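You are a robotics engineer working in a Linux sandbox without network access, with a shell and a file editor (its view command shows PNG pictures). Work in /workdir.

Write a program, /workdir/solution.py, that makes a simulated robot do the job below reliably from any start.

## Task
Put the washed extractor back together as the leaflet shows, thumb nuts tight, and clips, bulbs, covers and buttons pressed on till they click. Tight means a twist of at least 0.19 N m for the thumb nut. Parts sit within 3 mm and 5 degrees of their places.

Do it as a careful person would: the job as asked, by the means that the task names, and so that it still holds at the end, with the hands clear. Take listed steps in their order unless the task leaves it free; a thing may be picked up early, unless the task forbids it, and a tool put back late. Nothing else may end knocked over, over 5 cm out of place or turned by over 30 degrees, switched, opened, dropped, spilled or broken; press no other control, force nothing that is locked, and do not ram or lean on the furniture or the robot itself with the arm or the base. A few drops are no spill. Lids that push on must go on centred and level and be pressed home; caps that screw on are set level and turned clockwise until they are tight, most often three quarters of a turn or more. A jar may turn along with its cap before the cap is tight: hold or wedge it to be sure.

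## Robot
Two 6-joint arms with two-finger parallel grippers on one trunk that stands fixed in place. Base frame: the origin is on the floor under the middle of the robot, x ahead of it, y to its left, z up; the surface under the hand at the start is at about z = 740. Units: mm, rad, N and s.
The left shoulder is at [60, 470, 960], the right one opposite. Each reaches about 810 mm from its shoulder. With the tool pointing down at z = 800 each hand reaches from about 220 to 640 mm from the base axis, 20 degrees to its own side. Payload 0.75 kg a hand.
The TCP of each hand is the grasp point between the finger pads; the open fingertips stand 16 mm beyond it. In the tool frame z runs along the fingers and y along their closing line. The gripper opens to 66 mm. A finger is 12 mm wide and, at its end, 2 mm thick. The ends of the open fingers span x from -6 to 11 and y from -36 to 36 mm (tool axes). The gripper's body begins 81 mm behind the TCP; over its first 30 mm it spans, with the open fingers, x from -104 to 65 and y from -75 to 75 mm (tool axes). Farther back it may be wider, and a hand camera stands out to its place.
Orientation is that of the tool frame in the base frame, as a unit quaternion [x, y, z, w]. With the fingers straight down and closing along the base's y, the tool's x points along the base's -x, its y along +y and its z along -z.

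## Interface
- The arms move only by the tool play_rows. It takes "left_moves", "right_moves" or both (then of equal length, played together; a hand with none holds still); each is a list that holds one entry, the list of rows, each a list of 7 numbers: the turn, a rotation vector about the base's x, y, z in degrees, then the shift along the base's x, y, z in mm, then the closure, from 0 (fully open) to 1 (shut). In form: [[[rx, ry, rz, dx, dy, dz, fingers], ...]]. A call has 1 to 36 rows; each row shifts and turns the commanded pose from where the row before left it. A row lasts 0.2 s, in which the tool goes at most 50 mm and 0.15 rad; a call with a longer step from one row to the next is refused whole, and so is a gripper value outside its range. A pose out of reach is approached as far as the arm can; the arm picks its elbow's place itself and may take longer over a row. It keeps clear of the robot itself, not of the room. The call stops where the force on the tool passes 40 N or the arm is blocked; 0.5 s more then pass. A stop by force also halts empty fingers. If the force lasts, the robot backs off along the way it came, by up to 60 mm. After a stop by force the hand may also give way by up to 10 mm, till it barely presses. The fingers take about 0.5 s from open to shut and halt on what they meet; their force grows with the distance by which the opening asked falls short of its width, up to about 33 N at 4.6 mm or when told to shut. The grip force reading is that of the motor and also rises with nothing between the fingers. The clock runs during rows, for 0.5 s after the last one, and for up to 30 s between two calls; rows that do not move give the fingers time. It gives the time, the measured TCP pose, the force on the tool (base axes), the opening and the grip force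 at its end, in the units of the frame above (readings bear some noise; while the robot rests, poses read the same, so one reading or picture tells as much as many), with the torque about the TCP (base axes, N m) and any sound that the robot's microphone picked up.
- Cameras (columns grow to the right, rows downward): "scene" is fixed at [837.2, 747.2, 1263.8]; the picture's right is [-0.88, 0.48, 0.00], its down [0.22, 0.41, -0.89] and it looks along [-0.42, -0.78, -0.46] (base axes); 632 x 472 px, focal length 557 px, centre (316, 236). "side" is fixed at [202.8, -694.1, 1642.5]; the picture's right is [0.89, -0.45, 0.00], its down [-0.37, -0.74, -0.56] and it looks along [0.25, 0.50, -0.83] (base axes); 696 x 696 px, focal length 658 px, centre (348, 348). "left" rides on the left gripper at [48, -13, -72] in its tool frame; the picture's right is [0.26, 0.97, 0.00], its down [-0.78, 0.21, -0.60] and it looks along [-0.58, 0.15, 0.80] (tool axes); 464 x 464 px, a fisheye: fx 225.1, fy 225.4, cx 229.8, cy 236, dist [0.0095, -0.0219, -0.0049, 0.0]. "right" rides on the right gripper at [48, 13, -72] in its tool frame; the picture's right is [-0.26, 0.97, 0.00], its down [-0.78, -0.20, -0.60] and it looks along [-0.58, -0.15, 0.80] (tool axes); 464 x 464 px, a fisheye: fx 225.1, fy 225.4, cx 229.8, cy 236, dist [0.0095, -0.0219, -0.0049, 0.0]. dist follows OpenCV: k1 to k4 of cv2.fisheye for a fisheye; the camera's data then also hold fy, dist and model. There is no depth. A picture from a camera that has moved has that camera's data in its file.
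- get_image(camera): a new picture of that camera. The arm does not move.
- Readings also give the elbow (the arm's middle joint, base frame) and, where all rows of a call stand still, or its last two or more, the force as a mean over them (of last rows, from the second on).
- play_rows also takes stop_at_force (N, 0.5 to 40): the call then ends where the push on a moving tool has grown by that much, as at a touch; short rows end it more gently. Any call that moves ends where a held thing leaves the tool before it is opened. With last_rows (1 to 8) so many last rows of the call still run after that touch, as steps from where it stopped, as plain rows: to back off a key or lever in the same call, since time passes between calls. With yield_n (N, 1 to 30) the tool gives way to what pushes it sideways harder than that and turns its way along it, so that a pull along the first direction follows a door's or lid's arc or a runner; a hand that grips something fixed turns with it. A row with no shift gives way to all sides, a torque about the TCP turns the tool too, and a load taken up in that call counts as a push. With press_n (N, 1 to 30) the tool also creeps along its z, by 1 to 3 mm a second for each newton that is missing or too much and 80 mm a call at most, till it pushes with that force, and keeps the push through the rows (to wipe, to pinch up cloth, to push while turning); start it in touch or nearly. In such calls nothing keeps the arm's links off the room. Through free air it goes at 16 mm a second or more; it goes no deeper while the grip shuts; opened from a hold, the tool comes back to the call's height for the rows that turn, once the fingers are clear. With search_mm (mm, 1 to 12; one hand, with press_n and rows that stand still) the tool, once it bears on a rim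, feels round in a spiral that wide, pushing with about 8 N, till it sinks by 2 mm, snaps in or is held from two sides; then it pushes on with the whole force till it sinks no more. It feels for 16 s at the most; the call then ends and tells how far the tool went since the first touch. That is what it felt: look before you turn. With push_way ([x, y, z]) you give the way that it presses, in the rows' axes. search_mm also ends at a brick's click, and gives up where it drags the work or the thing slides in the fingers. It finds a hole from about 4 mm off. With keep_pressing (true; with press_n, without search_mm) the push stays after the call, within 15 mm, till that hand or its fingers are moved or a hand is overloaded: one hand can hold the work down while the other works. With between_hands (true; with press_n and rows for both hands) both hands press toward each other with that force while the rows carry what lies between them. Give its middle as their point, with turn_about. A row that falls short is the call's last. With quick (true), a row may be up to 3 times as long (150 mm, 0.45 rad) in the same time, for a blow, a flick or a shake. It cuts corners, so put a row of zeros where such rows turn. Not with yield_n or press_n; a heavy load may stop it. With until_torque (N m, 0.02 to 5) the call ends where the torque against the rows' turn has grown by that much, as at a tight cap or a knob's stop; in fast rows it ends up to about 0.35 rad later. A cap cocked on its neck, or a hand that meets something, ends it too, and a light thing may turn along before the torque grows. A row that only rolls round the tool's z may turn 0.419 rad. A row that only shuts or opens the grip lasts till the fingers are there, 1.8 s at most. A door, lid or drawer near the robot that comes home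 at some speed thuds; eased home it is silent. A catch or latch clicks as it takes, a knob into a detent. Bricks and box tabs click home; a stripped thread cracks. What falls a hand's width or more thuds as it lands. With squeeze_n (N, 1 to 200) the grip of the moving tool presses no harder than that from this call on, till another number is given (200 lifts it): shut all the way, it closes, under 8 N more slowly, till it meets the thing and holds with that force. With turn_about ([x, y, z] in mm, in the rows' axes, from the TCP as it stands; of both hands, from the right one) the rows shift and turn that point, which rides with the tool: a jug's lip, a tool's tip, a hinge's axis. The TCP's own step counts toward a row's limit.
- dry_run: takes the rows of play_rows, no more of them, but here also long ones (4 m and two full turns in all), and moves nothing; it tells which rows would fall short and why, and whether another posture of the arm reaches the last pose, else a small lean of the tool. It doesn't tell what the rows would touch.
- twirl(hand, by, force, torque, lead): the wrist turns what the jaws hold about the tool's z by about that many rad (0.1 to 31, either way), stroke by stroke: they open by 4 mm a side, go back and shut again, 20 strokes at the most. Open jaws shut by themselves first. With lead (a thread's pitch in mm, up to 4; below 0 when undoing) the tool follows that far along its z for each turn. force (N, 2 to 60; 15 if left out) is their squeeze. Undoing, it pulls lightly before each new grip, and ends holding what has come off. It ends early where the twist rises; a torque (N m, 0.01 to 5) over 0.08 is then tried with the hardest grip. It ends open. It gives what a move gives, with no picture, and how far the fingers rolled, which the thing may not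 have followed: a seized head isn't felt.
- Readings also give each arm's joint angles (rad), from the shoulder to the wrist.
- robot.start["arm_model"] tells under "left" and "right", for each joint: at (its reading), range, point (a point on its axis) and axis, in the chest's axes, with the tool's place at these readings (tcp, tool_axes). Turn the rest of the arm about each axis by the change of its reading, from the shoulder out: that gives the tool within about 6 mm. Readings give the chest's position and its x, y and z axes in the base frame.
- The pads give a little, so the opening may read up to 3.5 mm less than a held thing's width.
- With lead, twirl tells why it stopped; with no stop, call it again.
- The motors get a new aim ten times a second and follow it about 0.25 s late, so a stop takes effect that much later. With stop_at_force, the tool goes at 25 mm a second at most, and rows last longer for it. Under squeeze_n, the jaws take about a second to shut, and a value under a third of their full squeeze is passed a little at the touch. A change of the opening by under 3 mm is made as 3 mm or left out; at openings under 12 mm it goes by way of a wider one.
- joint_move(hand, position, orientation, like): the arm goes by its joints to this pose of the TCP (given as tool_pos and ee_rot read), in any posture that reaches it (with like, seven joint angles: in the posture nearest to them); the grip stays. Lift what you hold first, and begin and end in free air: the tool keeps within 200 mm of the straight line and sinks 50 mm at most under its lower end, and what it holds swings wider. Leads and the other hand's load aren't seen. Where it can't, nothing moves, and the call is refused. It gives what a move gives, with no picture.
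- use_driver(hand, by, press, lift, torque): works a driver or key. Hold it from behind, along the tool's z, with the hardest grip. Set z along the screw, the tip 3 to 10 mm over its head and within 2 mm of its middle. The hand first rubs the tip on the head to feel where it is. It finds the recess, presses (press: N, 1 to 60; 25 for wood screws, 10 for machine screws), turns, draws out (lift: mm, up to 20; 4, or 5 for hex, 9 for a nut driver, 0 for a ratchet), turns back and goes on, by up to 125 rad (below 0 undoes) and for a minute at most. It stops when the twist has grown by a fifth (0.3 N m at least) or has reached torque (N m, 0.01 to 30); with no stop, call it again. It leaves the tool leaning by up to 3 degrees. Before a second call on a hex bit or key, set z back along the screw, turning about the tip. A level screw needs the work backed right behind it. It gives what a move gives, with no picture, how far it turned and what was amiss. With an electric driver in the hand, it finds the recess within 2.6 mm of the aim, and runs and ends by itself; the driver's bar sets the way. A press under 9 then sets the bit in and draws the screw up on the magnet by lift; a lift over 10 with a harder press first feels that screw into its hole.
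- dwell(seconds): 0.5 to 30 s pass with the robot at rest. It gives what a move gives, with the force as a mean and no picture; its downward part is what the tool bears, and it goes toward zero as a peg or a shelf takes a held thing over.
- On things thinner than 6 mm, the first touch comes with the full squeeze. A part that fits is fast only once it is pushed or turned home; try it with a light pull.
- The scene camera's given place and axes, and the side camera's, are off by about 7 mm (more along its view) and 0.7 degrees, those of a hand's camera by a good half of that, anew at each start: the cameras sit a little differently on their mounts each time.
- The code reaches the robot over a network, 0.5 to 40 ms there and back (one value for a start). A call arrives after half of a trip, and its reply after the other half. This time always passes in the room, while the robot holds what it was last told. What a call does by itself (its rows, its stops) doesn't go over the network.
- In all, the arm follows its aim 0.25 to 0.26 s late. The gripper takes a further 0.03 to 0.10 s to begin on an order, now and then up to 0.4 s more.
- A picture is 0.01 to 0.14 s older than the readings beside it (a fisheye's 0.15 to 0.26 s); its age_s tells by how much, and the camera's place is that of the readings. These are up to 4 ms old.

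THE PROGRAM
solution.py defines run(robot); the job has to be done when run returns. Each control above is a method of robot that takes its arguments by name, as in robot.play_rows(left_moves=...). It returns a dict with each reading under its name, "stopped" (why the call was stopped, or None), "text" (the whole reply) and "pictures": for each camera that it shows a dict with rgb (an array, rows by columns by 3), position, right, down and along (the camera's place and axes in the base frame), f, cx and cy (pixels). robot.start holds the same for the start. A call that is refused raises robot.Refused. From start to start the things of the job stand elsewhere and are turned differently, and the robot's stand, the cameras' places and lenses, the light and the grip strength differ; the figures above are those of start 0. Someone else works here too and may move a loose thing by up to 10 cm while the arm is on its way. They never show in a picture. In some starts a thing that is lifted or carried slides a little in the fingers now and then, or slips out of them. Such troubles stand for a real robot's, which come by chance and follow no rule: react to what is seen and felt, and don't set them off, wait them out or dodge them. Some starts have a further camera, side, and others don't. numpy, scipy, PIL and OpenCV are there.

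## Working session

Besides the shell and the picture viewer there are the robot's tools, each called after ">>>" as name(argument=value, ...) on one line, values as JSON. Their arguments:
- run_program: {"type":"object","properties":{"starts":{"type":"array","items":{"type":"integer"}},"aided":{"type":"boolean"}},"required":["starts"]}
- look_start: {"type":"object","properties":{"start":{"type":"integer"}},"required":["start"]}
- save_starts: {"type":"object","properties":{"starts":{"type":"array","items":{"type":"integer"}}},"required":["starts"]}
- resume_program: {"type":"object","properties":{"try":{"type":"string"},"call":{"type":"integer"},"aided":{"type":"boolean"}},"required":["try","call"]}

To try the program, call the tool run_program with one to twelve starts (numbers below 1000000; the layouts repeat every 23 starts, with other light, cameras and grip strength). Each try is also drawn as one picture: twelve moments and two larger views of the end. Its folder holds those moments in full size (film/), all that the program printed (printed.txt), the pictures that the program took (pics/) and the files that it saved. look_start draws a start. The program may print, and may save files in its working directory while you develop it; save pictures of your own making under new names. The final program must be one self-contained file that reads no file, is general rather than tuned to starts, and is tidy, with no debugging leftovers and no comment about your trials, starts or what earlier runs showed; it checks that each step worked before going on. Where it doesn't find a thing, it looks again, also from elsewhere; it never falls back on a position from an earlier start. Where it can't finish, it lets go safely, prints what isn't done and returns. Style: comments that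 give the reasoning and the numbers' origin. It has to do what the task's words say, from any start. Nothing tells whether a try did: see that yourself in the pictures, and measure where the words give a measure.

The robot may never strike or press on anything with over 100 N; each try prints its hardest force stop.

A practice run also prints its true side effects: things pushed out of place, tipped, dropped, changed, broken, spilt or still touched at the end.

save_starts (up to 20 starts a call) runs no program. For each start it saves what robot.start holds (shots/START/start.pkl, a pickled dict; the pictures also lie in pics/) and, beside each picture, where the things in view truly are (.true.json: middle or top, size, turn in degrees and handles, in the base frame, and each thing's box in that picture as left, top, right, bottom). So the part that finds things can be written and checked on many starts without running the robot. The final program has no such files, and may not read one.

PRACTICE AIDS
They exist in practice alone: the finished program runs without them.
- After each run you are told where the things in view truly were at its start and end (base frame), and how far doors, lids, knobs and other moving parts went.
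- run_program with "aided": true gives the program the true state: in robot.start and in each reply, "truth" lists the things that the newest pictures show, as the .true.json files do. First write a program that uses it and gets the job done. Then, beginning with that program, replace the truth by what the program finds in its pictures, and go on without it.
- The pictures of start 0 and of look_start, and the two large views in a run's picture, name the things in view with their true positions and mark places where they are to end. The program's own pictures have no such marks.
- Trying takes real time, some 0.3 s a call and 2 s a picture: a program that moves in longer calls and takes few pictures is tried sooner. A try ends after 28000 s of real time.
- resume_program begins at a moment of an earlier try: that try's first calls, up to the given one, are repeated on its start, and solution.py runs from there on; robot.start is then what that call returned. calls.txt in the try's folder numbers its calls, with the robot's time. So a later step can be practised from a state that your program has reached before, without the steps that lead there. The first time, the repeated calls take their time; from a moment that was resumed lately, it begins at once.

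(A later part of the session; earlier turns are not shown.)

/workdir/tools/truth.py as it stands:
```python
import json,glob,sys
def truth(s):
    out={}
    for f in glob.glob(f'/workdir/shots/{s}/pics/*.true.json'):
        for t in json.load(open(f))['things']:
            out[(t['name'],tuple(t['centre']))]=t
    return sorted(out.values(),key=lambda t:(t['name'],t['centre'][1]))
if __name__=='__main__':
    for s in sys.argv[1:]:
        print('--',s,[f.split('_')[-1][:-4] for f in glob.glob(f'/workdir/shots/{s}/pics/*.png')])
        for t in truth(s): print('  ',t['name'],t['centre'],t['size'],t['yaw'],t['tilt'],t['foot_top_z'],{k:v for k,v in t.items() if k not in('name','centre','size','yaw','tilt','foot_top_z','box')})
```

View /workdir/v/m0.png

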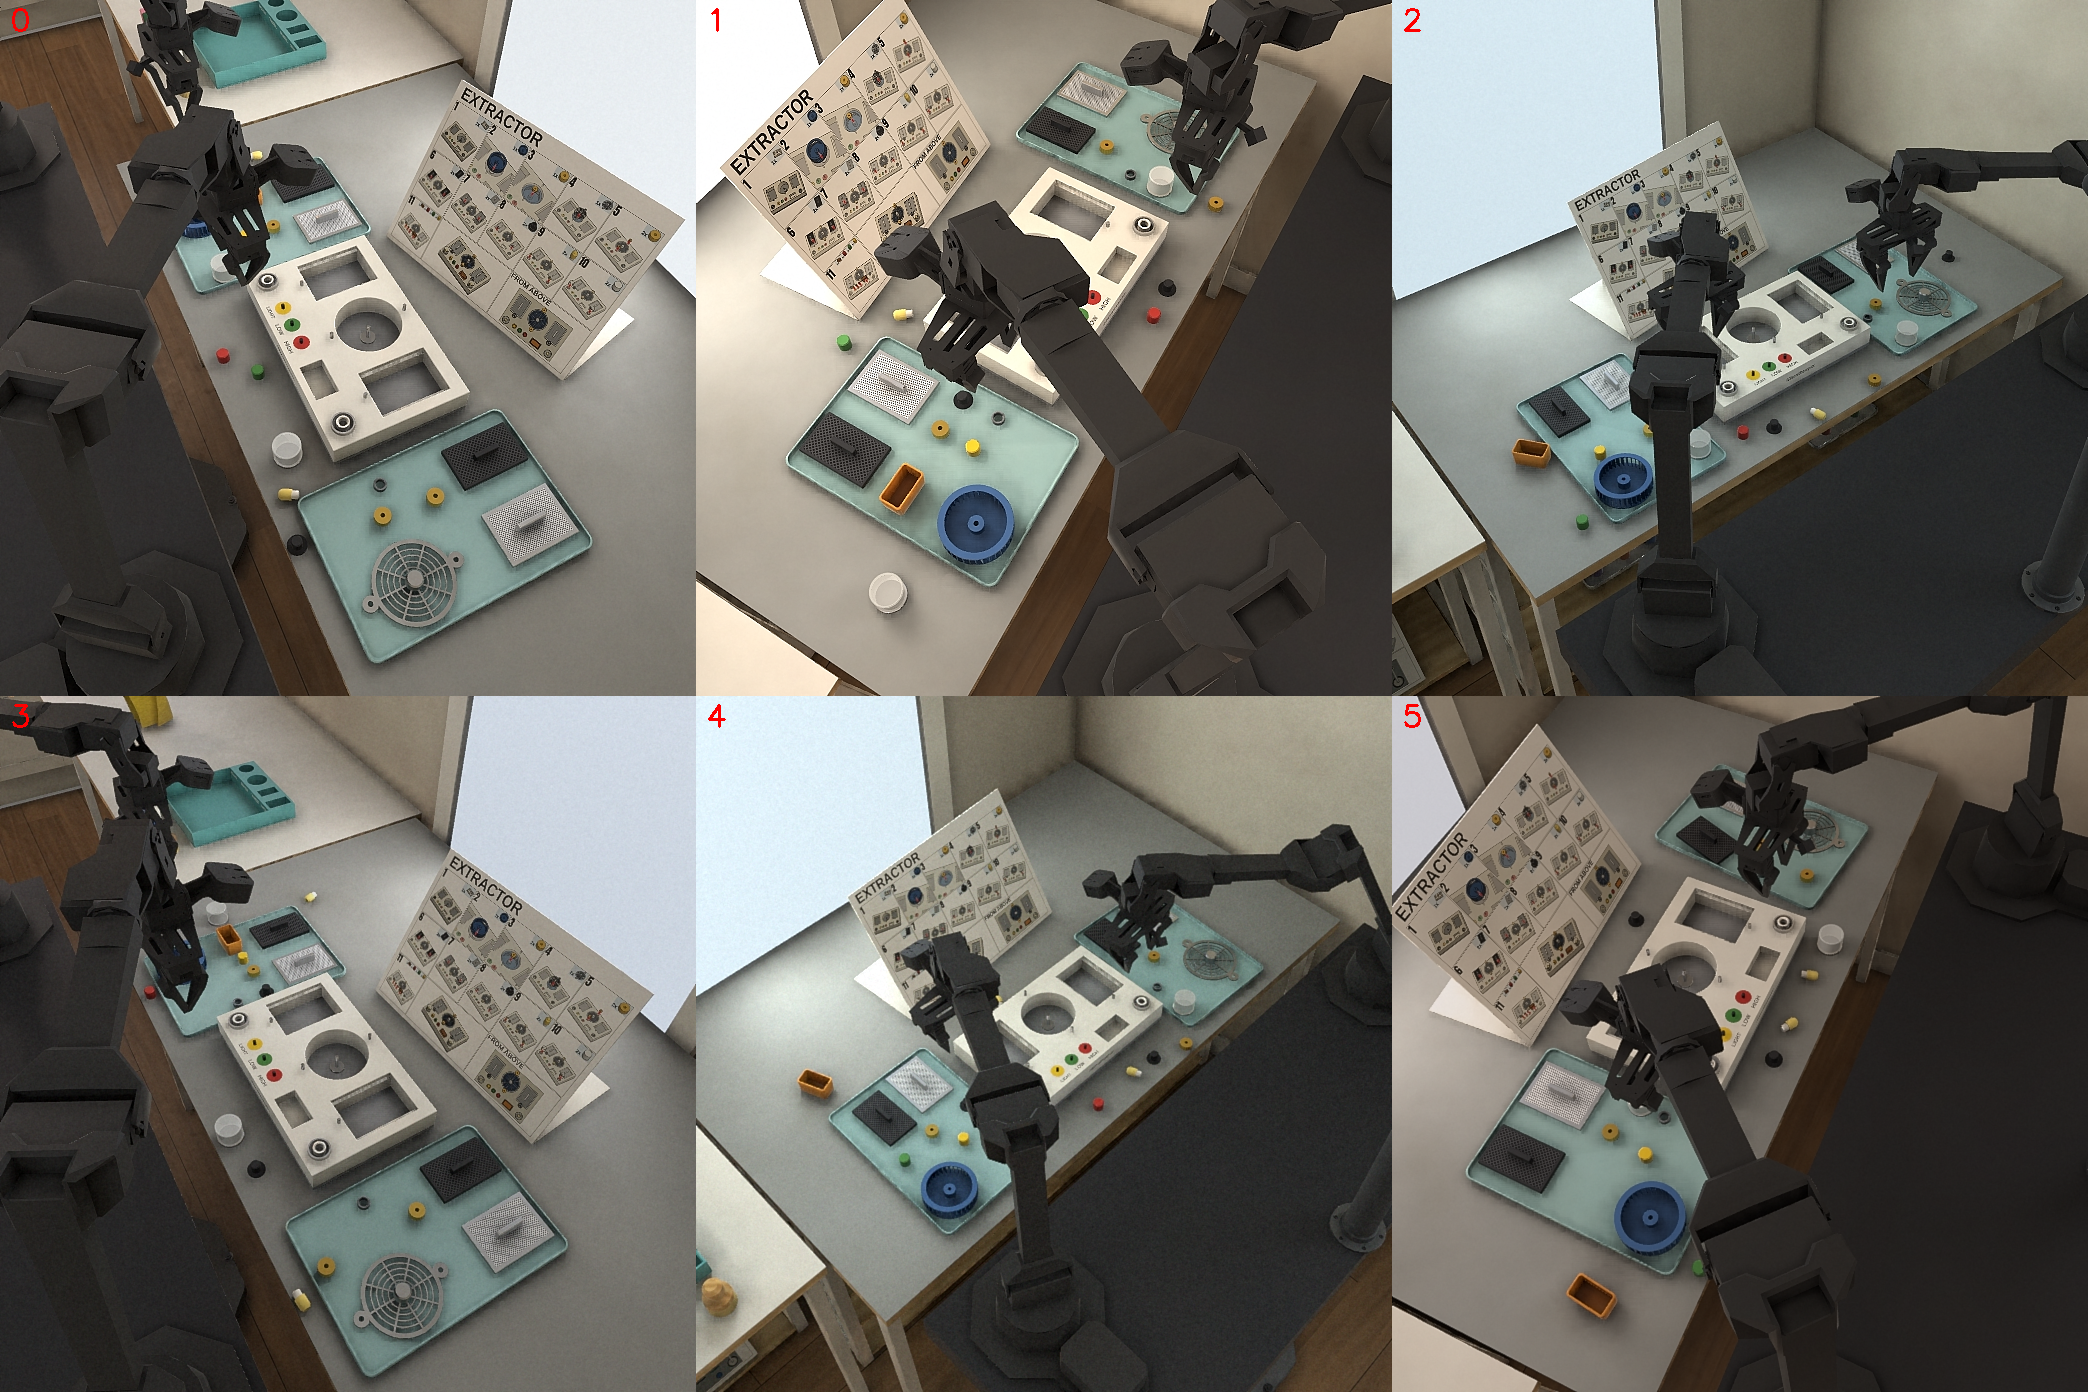

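View /workdir/v/m1.png

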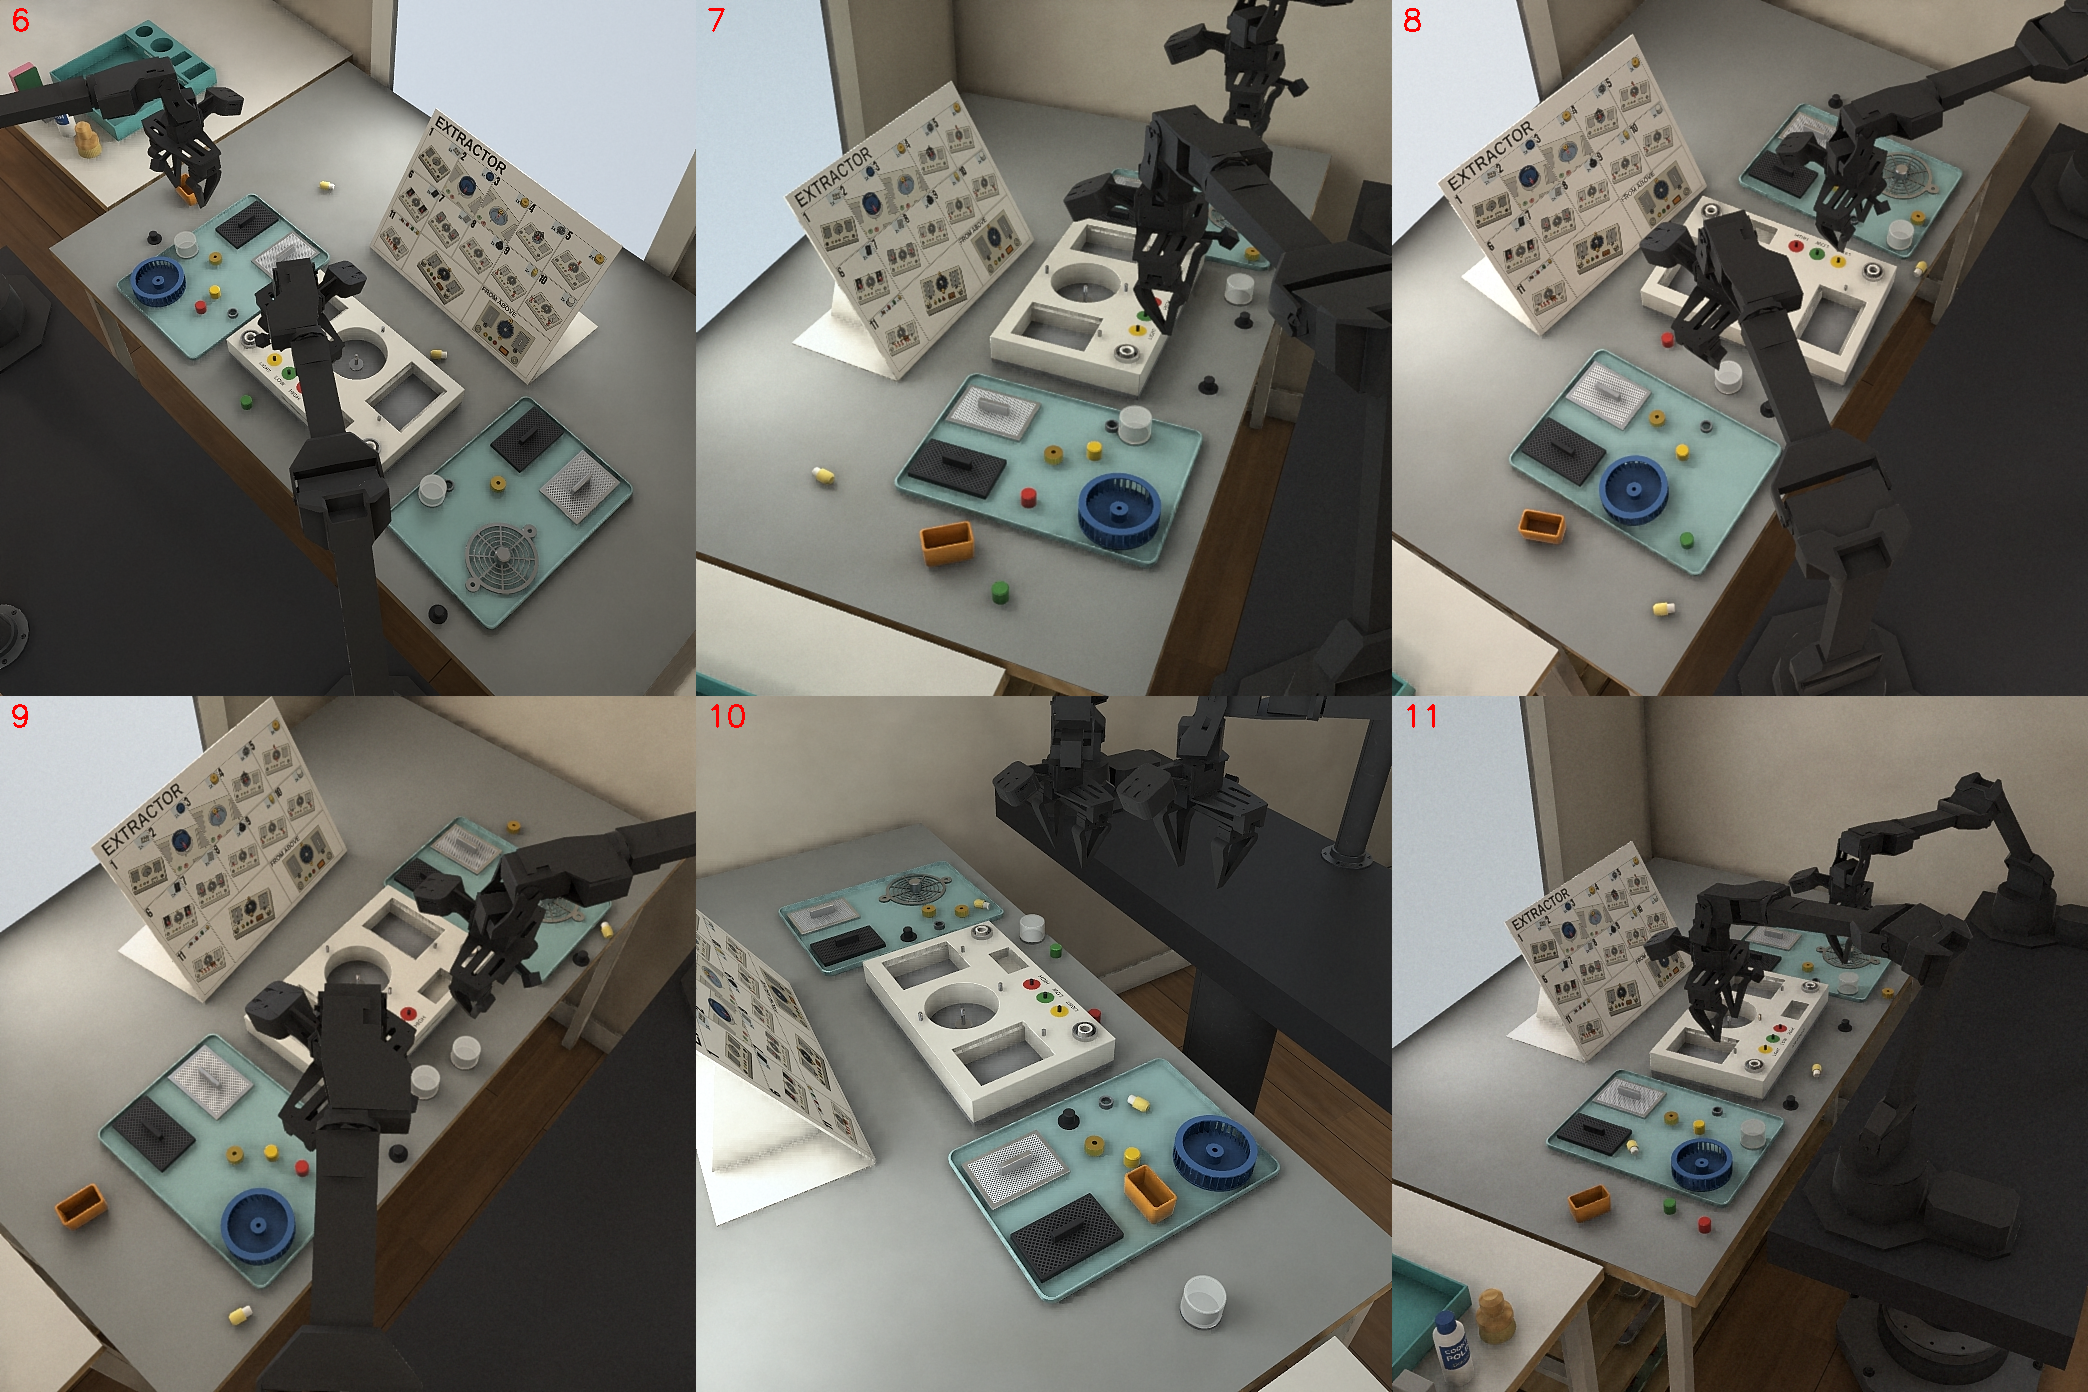

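```bash
cd /workdir; python3 - <<'E'
import sys; sys.path.insert(0,'tools')
from truth import truth
from collections import defaultdict
D=defaultdict(list)
for s in range(23):
    for t in truth(s): D[t['name']].append((s,int(t['centre'][0]),int(t['centre'][1]),int(t['yaw']),t['tilt'],int(t['foot_top_z'][0])))
for k,v in D.items():
    print(k,len(v),'tilts',set(a[4] for a in v),'foot',set(a[5] for a in v))
    print('   ',' '.join(f'{a[0]}:({a[1]},{a[2]},{a[3]})' for a in v))
E
```

```text
charcoal filter 46 tilts {0} foot {744}
    0:(570,-410,-90) 0:(570,250,-90) 1:(614,-295,-92) 1:(570,400,-90) 2:(620,-310,-90) 2:(620,350,-90) 3:(569,-344,-90) 3:(570,300,-90) 4:(567,-260,-92) 4:(557,382,92) 5:(597,-401,-110) 5:(578,290,-91) 6:(601,-294,-93) 6:(570,400,-90) 7:(570,-460,-90) 7:(570,200,-90) 8:(570,-310,-90) 8:(570,350,-90) 9:(620,-410,-90) 9:(620,250,-90) 10:(618,-334,-89) 10:(620,350,-90) 11:(583,-212,-89) 11:(570,450,-90) 12:(620,-260,-90) 12:(616,398,-89) 13:(620,-210,-90) 13:(620,450,-90) 14:(576,-374,-89) 14:(555,321,-78) 15:(562,-318,-92) 15:(570,350,-90) 16:(642,-263,-2) 16:(535,411,-93) 17:(620,-410,-90) 17:(620,250,-90) 18:(581,-387,-90) 18:(570,300,-90) 19:(570,-410,-90) 19:(567,238,-88) 20:(620,-310,-90) 20:(620,350,-90) 21:(572,-400,-89) 21:(560,296,-90) 22:(673,-435,-89) 22:(670,250,-90)
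countertop extractor 23 tilts {0} foot {740}
    0:(480,-145,-91) 1:(459,13,-92) 2:(518,-52,-91) 3:(465,-79,-90) 4:(462,10,-90) 5:(462,-90,-90) 6:(462,10,-90) 7:(505,-196,-90) 8:(455,-64,6) 9:(533,-148,-89) 10:(519,-36,-90) 11:(472,66,-87) 12:(516,6,-93) 13:(512,60,-90) 14:(470,-97,-89) 15:(462,-40,-90) 16:(512,10,-90) 17:(535,-148,-87) 18:(471,-96,-93) 19:(469,-150,-92) 20:(544,-50,-91) 21:(476,-101,-92) 22:(545,-142,-88)
fan guard 23 tilts {0} foot {744}
    0:(387,-522,-90) 1:(427,-401,-92) 2:(437,-422,-90) 3:(387,-457,-90) 4:(380,-366,-92) 5:(432,-505,-97) 6:(413,-397,-93) 7:(371,-557,-2) 8:(387,-422,-90) 9:(437,-522,-90) 10:(438,-450,-89) 11:(402,-327,-89) 12:(437,-372,-90) 13:(437,-322,-90) 14:(396,-490,-89) 15:(375,-424,-92) 16:(437,-372,-90) 17:(437,-522,-90) 18:(398,-500,-90) 19:(387,-522,-90) 20:(437,-422,-90) 21:(390,-514,-89) 22:(493,-552,-89)
fan impeller 23 tilts {0} foot {744, 740}
    0:(352,250,-90) 1:(352,400,-90) 2:(402,350,-90) 3:(352,300,-90) 4:(352,400,-90) 5:(360,294,-91) 6:(352,400,-90) 7:(352,200,-90) 8:(440,350,-14) 9:(402,250,-90) 10:(402,350,-90) 11:(364,447,101) 12:(398,395,-89) 13:(402,450,-90) 14:(342,276,-78) 15:(375,352,57) 16:(402,400,-90) 17:(435,244,-10) 18:(352,300,-90) 19:(349,232,-88) 20:(507,463,8) 21:(342,298,-90) 22:(446,257,-97)
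filter clip 46 tilts {0} foot {744, 740}
    0:(268,-407,112) 0:(378,376,174) 1:(297,-79,-24) 1:(470,252,-90) 2:(503,-571,155) 2:(349,60,111) 3:(294,-182,146) 3:(470,152,-90) 4:(294,-85,-91) 4:(470,252,-90) 5:(636,-178,-89) 5:(302,-19,92) 6:(278,-387,78) 6:(417,504,-21) 7:(295,-250,-1) 7:(309,-81,-163) 8:(580,-530,-73) 8:(344,123,-162) 9:(318,-447,-154) 9:(329,36,121) 10:(518,-308,-89) 10:(520,202,-90) 11:(305,-56,-58) 11:(304,221,-166) 12:(765,-390,-25) 12:(518,248,-89) 13:(520,-182,-90) 13:(419,336,155) 14:(476,-348,-89) 14:(301,-164,-18) 15:(441,-272,-130) 15:(299,-67,35) 16:(333,-148,-8) 16:(427,520,-60) 17:(520,-382,-90) 17:(322,-88,-50) 18:(289,-274,118) 18:(444,157,-105) 19:(307,-377,163) 19:(372,76,-126) 20:(438,-334,-100) 20:(357,330,-51) 21:(629,-215,69) 21:(425,152,95) 22:(582,-402,0) 22:(660,356,-130)
grease cup 23 tilts {0} foot {744, 740}
    0:(462,260,-90) 1:(462,410,-90) 2:(553,444,39) 3:(462,310,-90) 4:(704,429,22) 5:(382,421,174) 6:(539,550,84) 7:(523,323,35) 8:(519,465,-159) 9:(605,392,-103) 10:(512,360,-90) 11:(478,603,57) 12:(507,406,-89) 13:(624,568,-38) 14:(418,446,106) 15:(428,480,-173) 16:(498,542,-48) 17:(654,367,28) 18:(494,414,-39) 19:(385,136,176) 20:(639,459,21) 21:(507,428,-2) 22:(566,280,-22)
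grease filter 46 tilts {0} foot {744}
    0:(570,-525,-90) 0:(570,135,-90) 1:(610,-409,-92) 1:(570,285,-90) 2:(620,-425,-90) 2:(620,235,-90) 3:(570,-459,-90) 3:(570,185,-90) 4:(563,-375,-92) 4:(570,285,-90) 5:(613,-530,-97) 5:(575,175,-91) 6:(595,-409,-93) 6:(570,285,-90) 7:(570,-575,-90) 7:(570,85,-90) 8:(570,-425,-90) 8:(570,235,-90) 9:(620,-525,-90) 9:(620,135,-90) 10:(621,-449,-89) 10:(620,235,-90) 11:(585,-327,-89) 11:(570,335,-90) 12:(591,-368,-73) 12:(617,283,-89) 13:(620,-325,-90) 13:(620,335,-90) 14:(579,-489,-89) 14:(579,209,-78) 15:(558,-433,-92) 15:(570,235,-90) 16:(620,-375,-90) 16:(620,285,-90) 17:(620,-525,-90) 17:(620,135,-90) 18:(582,-502,-90) 18:(570,185,-90) 19:(570,-525,-90) 19:(570,123,-88) 20:(620,-425,-90) 20:(620,235,-90) 21:(550,-513,-81) 21:(559,181,-90) 22:(676,-550,-89) 22:(670,135,-90)
lamp cover 24 tilts {0} foot {744, 740}
    0:(349,96,105) 1:(401,529,113) 2:(387,202,-90) 3:(474,404,99) 4:(337,252,-90) 5:(458,137,-152) 6:(444,432,78) 7:(318,-313,-98) 7:(378,53,155) 8:(424,114,-79) 9:(368,-75,-67) 10:(548,496,-73) 11:(320,345,27) 12:(459,506,103) 13:(505,575,-93) 14:(358,128,-78) 15:(278,59,-99) 16:(387,252,-90) 17:(412,101,-15) 18:(327,188,-65) 19:(301,-84,9) 20:(361,92,133) 21:(351,198,175) 22:(424,101,-122)
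plug-in bulb 45 tilts {90} foot {744, 740}
    0:(286,-337,-28) 0:(516,370,169) 1:(300,115,-45) 1:(630,176,-142) 2:(321,-22,12) 2:(494,193,-155) 3:(263,-395,96) 3:(680,366,22) 4:(296,-29,-160) 4:(610,36,161) 5:(309,-191,15) 5:(303,-85,60) 6:(618,-75,-48) 6:(757,367,-56) 7:(724,275,-10) 8:(262,-244,89) 8:(307,471,-142) 9:(317,-526,-42) 9:(340,347,-109) 10:(362,-326,125) 10:(426,229,-70) 11:(298,113,112) 11:(490,455,137) 12:(325,-400,43) 12:(639,504,4) 13:(335,-118,53) 13:(659,175,153) 14:(642,-165,-176) 14:(367,379,-11) 15:(612,-104,-109) 15:(298,121,-136) 16:(392,-476,-88) 16:(312,275,169) 17:(715,-365,-49) 17:(391,151,-120) 18:(303,-177,113) 18:(308,12,-81) 19:(440,-640,-47) 19:(289,-239,-3) 20:(345,-186,166) 20:(320,278,40) 21:(316,-172,-61) 21:(473,336,73) 22:(704,-176,43) 22:(533,341,-55)
thumb nut 68 tilts {0} foot {744, 740}
    0:(470,-435,-90) 0:(390,-427,-140) 0:(470,160,-90) 1:(519,-294,46) 1:(298,-274,-90) 1:(470,310,-90) 2:(478,-321,103) 2:(320,-165,65) 2:(474,247,27) 3:(314,-375,-90) 3:(470,-369,-90) 3:(470,210,-90) 4:(466,-282,-92) 4:(269,-152,-17) 4:(469,340,159) 5:(498,-425,-28) 5:(393,-390,-170) 5:(476,202,-91) 6:(500,-314,-93) 6:(297,-109,60) 6:(467,372,132) 7:(322,-430,-80) 7:(462,137,105) 8:(314,-340,-90) 8:(470,-335,-90) 8:(480,232,-16) 9:(585,-630,178) 9:(469,-427,-81) 9:(503,197,168) 10:(456,-355,100) 10:(405,-324,-32) 10:(520,260,-90) 11:(458,-228,-99) 11:(267,-207,-61) 11:(470,360,-90) 12:(520,-285,-90) 12:(346,-167,63) 12:(509,330,-37) 13:(499,-231,14) 13:(352,-58,-8) 13:(520,360,-90) 14:(423,-390,-119) 14:(314,-244,-14) 14:(482,251,-177) 15:(461,-340,-92) 15:(310,-186,99) 15:(470,260,-90) 16:(415,-277,-96) 16:(531,-264,-147) 16:(520,310,-90) 17:(326,-515,15) 17:(489,-430,50) 17:(473,158,8) 18:(481,-413,-90) 18:(379,-374,-52) 18:(487,236,-99) 19:(272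,-432,-138) 19:(481,-421,-168) 19:(469,146,-88) 20:(520,-335,-90) 20:(314,-285,-132) 20:(514,320,135) 21:(455,-420,66) 21:(301,-278,69) 21:(425,211,124) 22:(380,-475,127) 22:(537,-442,-23) 22:(564,130,-136)
yellow button cap 1 tilts {0} foot {744}
    7:(415,110,-90)
```

```bash
cd /workdir; python3 - <<'E'
import cv2,numpy as np,os
t=[]
for s in range(12,24):
    im=cv2.imread(f'shots/{min(s,22)}/pics/000_side.png')
    im=cv2.resize(im,(500,500),interpolation=cv2.INTER_AREA); cv2.putText(im,str(s),(10,30),0,1,(0,0,255),2); t.append(im)
cv2.imwrite('v/a.png',np.vstack([np.hstack(t[i:i+4]) for i in (0,4,8)]))
im=cv2.imread('shots/0/pics/000_side.png')
src=np.float32([[925,158],[1370,440],[1124,758],[775,475]])/2
H=cv2.getPerspectiveTransform(src,np.float32([[0,0],[1200,0],[1200,950],[0,950]]))
cv2.imwrite('v/b.png',cv2.warpPerspective(im,H,(1200,950),flags=cv2.INTER_LANCZOS4))
E
```

```text
(no output)
```

View /workdir/v/a.png

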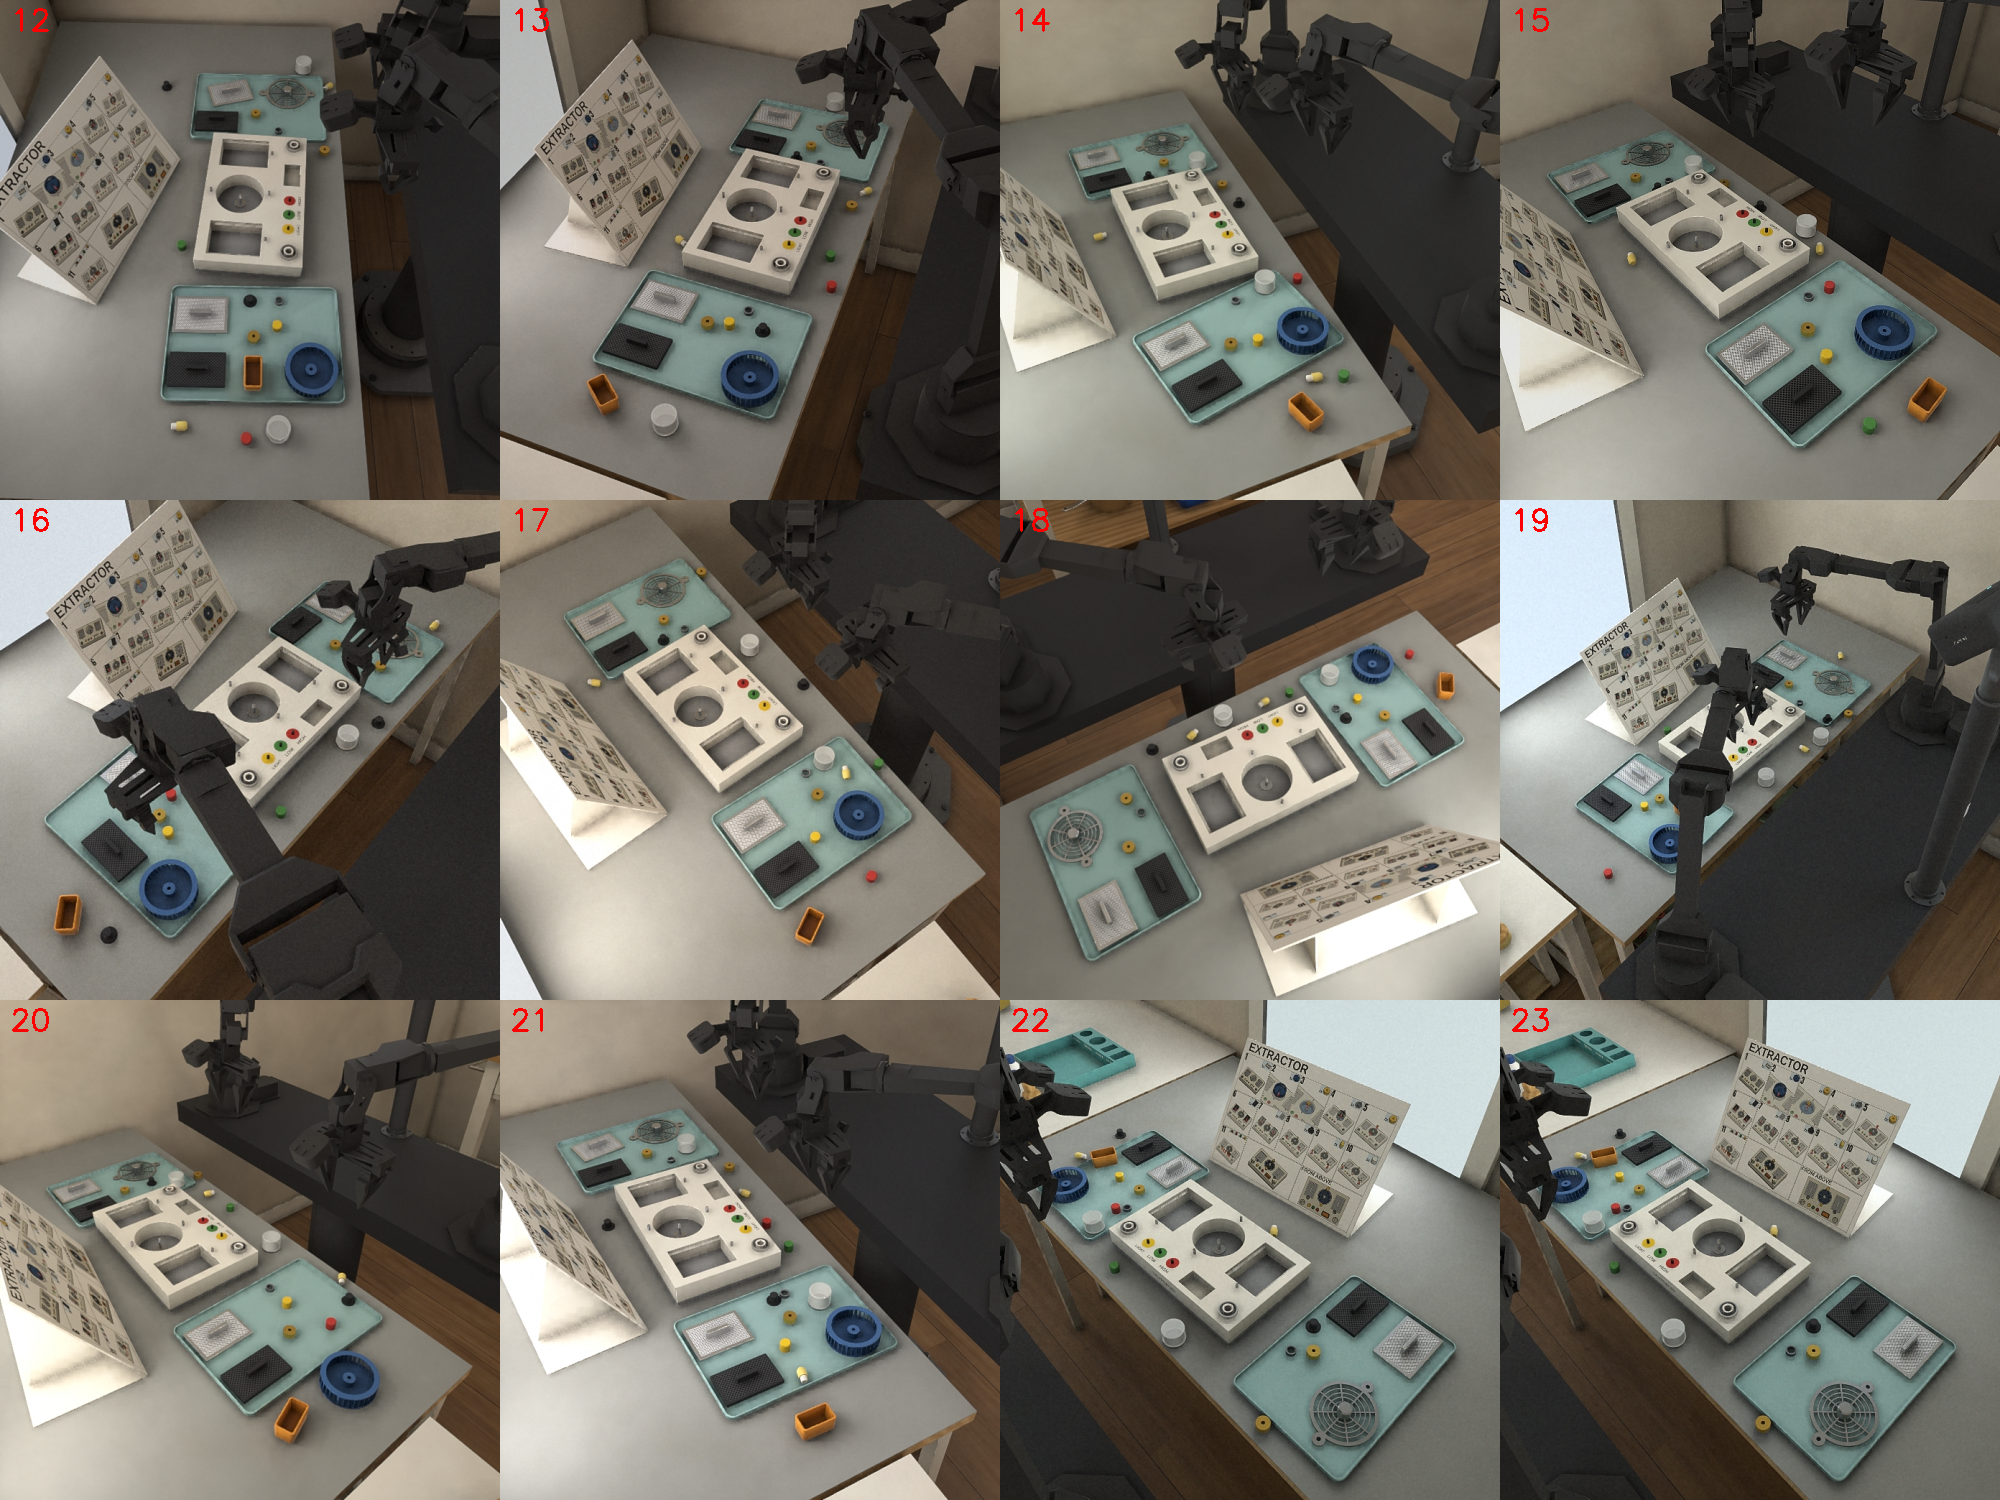

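View /workdir/v/b.png

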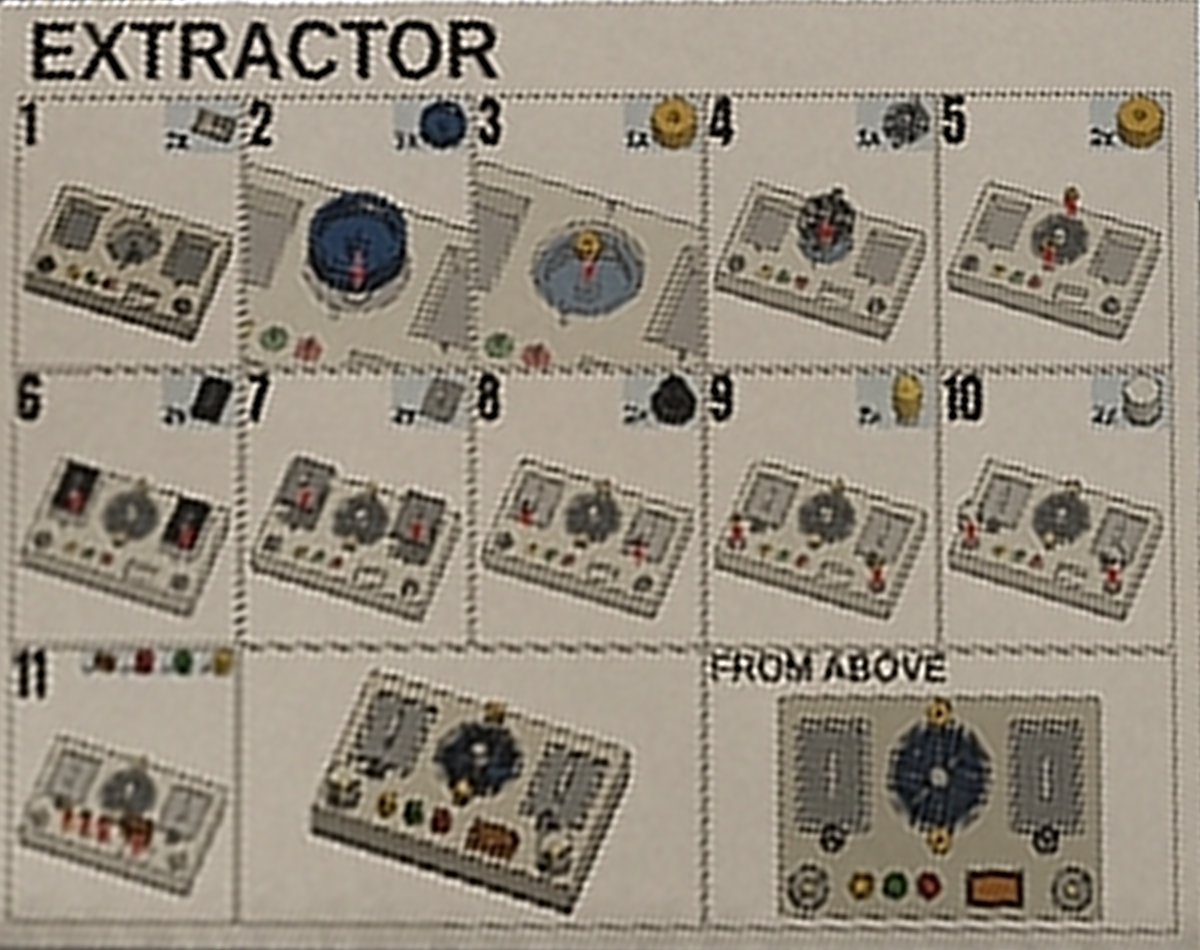

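```bash
cd /workdir; cat > solution.py <<'E'
import numpy as np, time, pickle
from scipy.spatial.transform import Rotation as Rot
def down(yaw,tilt=0):
    return Rot.from_euler('z',yaw,degrees=True)*Rot.from_euler('y',180+tilt,degrees=True)
def run(robot):
    st=robot.start
    print([m for m in dir(robot) if not m.startswith('_')])
    print(st.get('truth'))
    cmd={h:[np.array(st[h+'_tool_pos']),Rot.from_quat(st[h+'_ee_rot'])] for h in('left','right')}
    log=[]
    def go(h,p,R,g=0):
        p0,R0=cmd[h]; d=np.array(p)-p0; rv=(R*R0.inv()).as_rotvec()
        n=int(max(np.ceil(np.linalg.norm(d)/35),np.ceil(np.linalg.norm(rv)/0.12),1))
        rows=[list(np.degrees(rv)/n)+list(d/n)+[g]]*n+[[0,0,0,0,0,0,g]]*2
        t=time.time()
        r=robot.play_rows(**{h+'_moves':[rows]})
        cmd[h]=[np.array(p,float),R]
        print(h,'cmd',p,'got',r[h+'_tool_pos'],'rot err',np.round(np.degrees((Rot.from_quat(r[h+'_ee_rot'])*R.inv()).as_rotvec()),2),'F',r[h+'_wrist_force'],r['stopped'],list(r['pictures']),r['time_s'],round(time.time()-t,2))
        return r
    def pic(c):
        t=time.time(); r=robot.get_image(camera=c); print('pic',c,round(time.time()-t,2),r.get('time_s')); log.append(r); return r
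    r=go('right',[400,-145,950],down(0)); print(r['text']); r=pic('right'); print(r['text']); print(r.keys())
    for p,y in (([480,-145,900],0),([480,-145,850],0),([420,-145,850],0),([420,-260,850],0),([420,-40,850],0),([480,-145,880],60),([480,-145,880],-45),([480,-260,850],0),([540,-145,850],0),([390,-427,820],0),([390,-522,820],0),([570,-460,830],0),([286,-337,800],0),([286,-337,950],0)):
        go('right',p,down(y)); pic('right')
    for p,y in (([352,250,850],0),([462,260,830],0),([349,96,830],0),([378,376,800],0),([430,100,850],0),([480,-30,850],-45)):
        go('left',p,down(y)); pic('left')
    go('left',[380,200,950],down(0),1);pic('left')
    pickle.dump(log,open('log.pkl','wb'))
E
```

```text
(no output)
```

>>> run_program(starts=[0], aided=true)

```text
start 0: the program ran to its end; ended at 47 s after 44 calls; force stops 0; side effects: none; picture: runs/003_start0/film.png
truly, at the start (base frame, mm): countertop extractor middle [480.0, -145.0, 773.0], turned -91.0 degrees; fan impeller middle [352.0, 250.0, 758.0], turned -90.0 degrees; fan guard middle [387.0, -522.0, 754.0], turned -90.0 degrees; charcoal filter middle [570.0, 250.0, 755.0], turned -90.0 degrees; grease filter middle [570.0, 135.0, 755.0], turned -90.0 degrees; charcoal filter middle [570.0, -410.0, 755.0], turned -90.0 degrees; grease filter middle [570.0, -525.0, 755.0], turned -90.0 degrees; grease cup middle [462.0, 260.0, 760.0], turned -90.0 degrees; thumb nut middle [470.0, 160.0, 751.0], turned -90.0 degrees; thumb nut middle [470.0, -435.0, 751.0], turned -90.0 degrees; thumb nut middle [390.0, -427.0, 751.0], turned -140.0 degrees; filter clip middle [378.0, 376.0, 749.0], turned 174.0 degrees; plug-in bulb middle [516.0, 370.0, 748.0], turned 169.0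 degrees; lamp cover middle [349.0, 96.0, 761.0], turned 105.0 degrees; filter clip middle [268.0, -407.0, 749.0], turned 112.0 degrees; plug-in bulb middle [286.0, -337.0, 748.0], turned -28.0 degrees
truly, at the end (base frame, mm): countertop extractor middle [480.0, -145.0, 773.0], turned -91.0 degrees; fan impeller middle [352.0, 250.0, 758.0], turned -90.0 degrees; fan guard middle [387.0, -522.0, 754.0], turned -90.0 degrees; charcoal filter middle [570.0, 250.0, 755.0], turned -90.0 degrees; grease filter middle [570.0, 135.0, 755.0], turned -90.0 degrees; charcoal filter middle [570.0, -410.0, 755.0], turned -90.0 degrees; grease filter middle [570.0, -525.0, 755.0], turned -90.0 degrees; grease cup middle [436.0, 226.0, 760.0], turned -88.0 degrees; thumb nut middle [470.0, 160.0, 751.0], turned -90.0 degrees; thumb nut middle [470.0, -435.0, 751.0], turned -90.0 degrees; thumb nut middle [390.0, -427.0, 751.0], turned -140.0 degrees; filter clip middle [378.0, 376.0, 749.0], turned 174.0 degrees; plug-in bulb middle [516.0, 370.0, 748.0], turned 169.0 degrees; lamp cover middle [349.0, 96.0, 761.0], turned 105.0 degrees; filter clip middle [268.0, -407.0, 749.0], turned 112.0 degrees; plug-in bulb middle [286.0, -337.0, 748.0], turned -28.0 degrees
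2.6] None [] 5.7 1.24
pic right 0.86 None
right cmd [420, -260, 850] got [417.2, -259.7, 847.6] rot err [ 0.23  0.8  -0.23] F [5.6, 4.2, -2.1] None [] 7.4 1.4
pic right 0.68 None
right cmd [420, -40, 850] got [417.5, -44.7, 850.0] rot err [-0.11  0.34  0.23] F [-7.5, -8.0, -0.6] None [] 9.8 1.44
pic right 0.68 None
right cmd [480, -145, 880] got [478.4, -146.5, 868.5] rot err [-0.08  2.2  -0.1 ] F [8.1, 6.9, -1.7] None [] 12.5 1.49
pic right 0.86 None
right cmd [480, -145, 880] got [478.7, -149.9, 869.5] rot err [-1.42  0.46  0.18] F [4.5, 2.5, -1.2] None [] 16.6 2.12
pic right 0.7 None
right cmd [480, -260, 850] got [477.8, -260.5, 843.6] rot err [ 0.11  0.8  -0.23] F [6.0, 3.4, -2.2] None [] 18.9 1.14
pic right 0.69 None
right cmd [540, -145, 850] got [536.7, -149.8, 848.8] rot err [-0.    0.46  0.23] F [-11.0, -7.9, -0.4] None [] 20.6 0.83
pic right 0.62 None
right cmd [390, -427, 820] got [387.7, -425.9, 822.4] rot err [0.8  0.34 0.23] F [4.5, 1.0, -2.2] None [] 23.6 1.44
pic right 0.67 None
right cmd [390, -522, 820] got [383.7, -520.6, 822.5] rot err [1.15 0.46 0.11] F [-3.3, 1.3, -1.3] None [] 25.1 1.17
pic right 0.89 None
right cmd [570, -460, 830] got [564.5, -461.9, 830.8] rot err [1.03 0.46 0.11] F [-8.7, -0.3, 0.3] None [] 27.2 0.99
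pic right 0.64 None
right cmd [286, -337, 800] got [285.5, -339.4, 805.8] rot err [0.57 0.   0.11] F [4.7, 1.0, -3.1] None [] 29.9 1.25
pic right 0.69 None
right cmd [286, -337, 950] got [283.0, -339.7, 950.1] rot err [0.23 0.57 0.11] F [1.0, -1.5, -4.4] None [] 31.8 0.96
pic right 0.84 None
left cmd [352, 250, 850] got [351.9, 249.4, 857.6] rot err [-0.57 -0.57 -0.23] F [0.3, -0.8, 2.3] None [] 33.8 1.74
pic left 0.68 None
left cmd [462, 260, 830] got [456.3, 262.7, 832.4] rot err [-0.23  0.34 -0.23] F [-5.5, 2.6, 1.1] None [] 35.5 1.9
pic left 0.72 None
left cmd [349, 96, 830] got [346.9, 101.9, 829.2] rot err [ 0.11  0.11 -0.34] F [-3.9, 6.7, 1.3] None [] 37.6 1.23
pic left 0.84 None
left cmd [378, 376, 800] got [374.3, 376.1, 801.4] rot err [-0.46  0.46 -0.  ] F [5.4, -1.4, -2.4] None [] 40.3 2.11
pic left 0.64 None
left cmd [430, 100, 850] got [426.7, 103.7, 849.5] rot err [ 0.11  0.23 -0.34] F [-7.1, 7.3, -0.8] None [] 43.0 1.18
pic left 0.75 None
left cmd [480, -30, 850] got [459.9, 23.5, 850.6] rot err [-0.53  0.22 18.76] F [-3.4, 1.9, 1.0] None [] 44.6 1.08
pic left 0.68 None
left cmd [380, 200, 950] got [358.6, 250.0, 949.9] rot err [ 0.35 -0.12 17.72] F [5.0, -4.1, 0.2] None [] 47.3 1.9
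pic left 0.7 None
```

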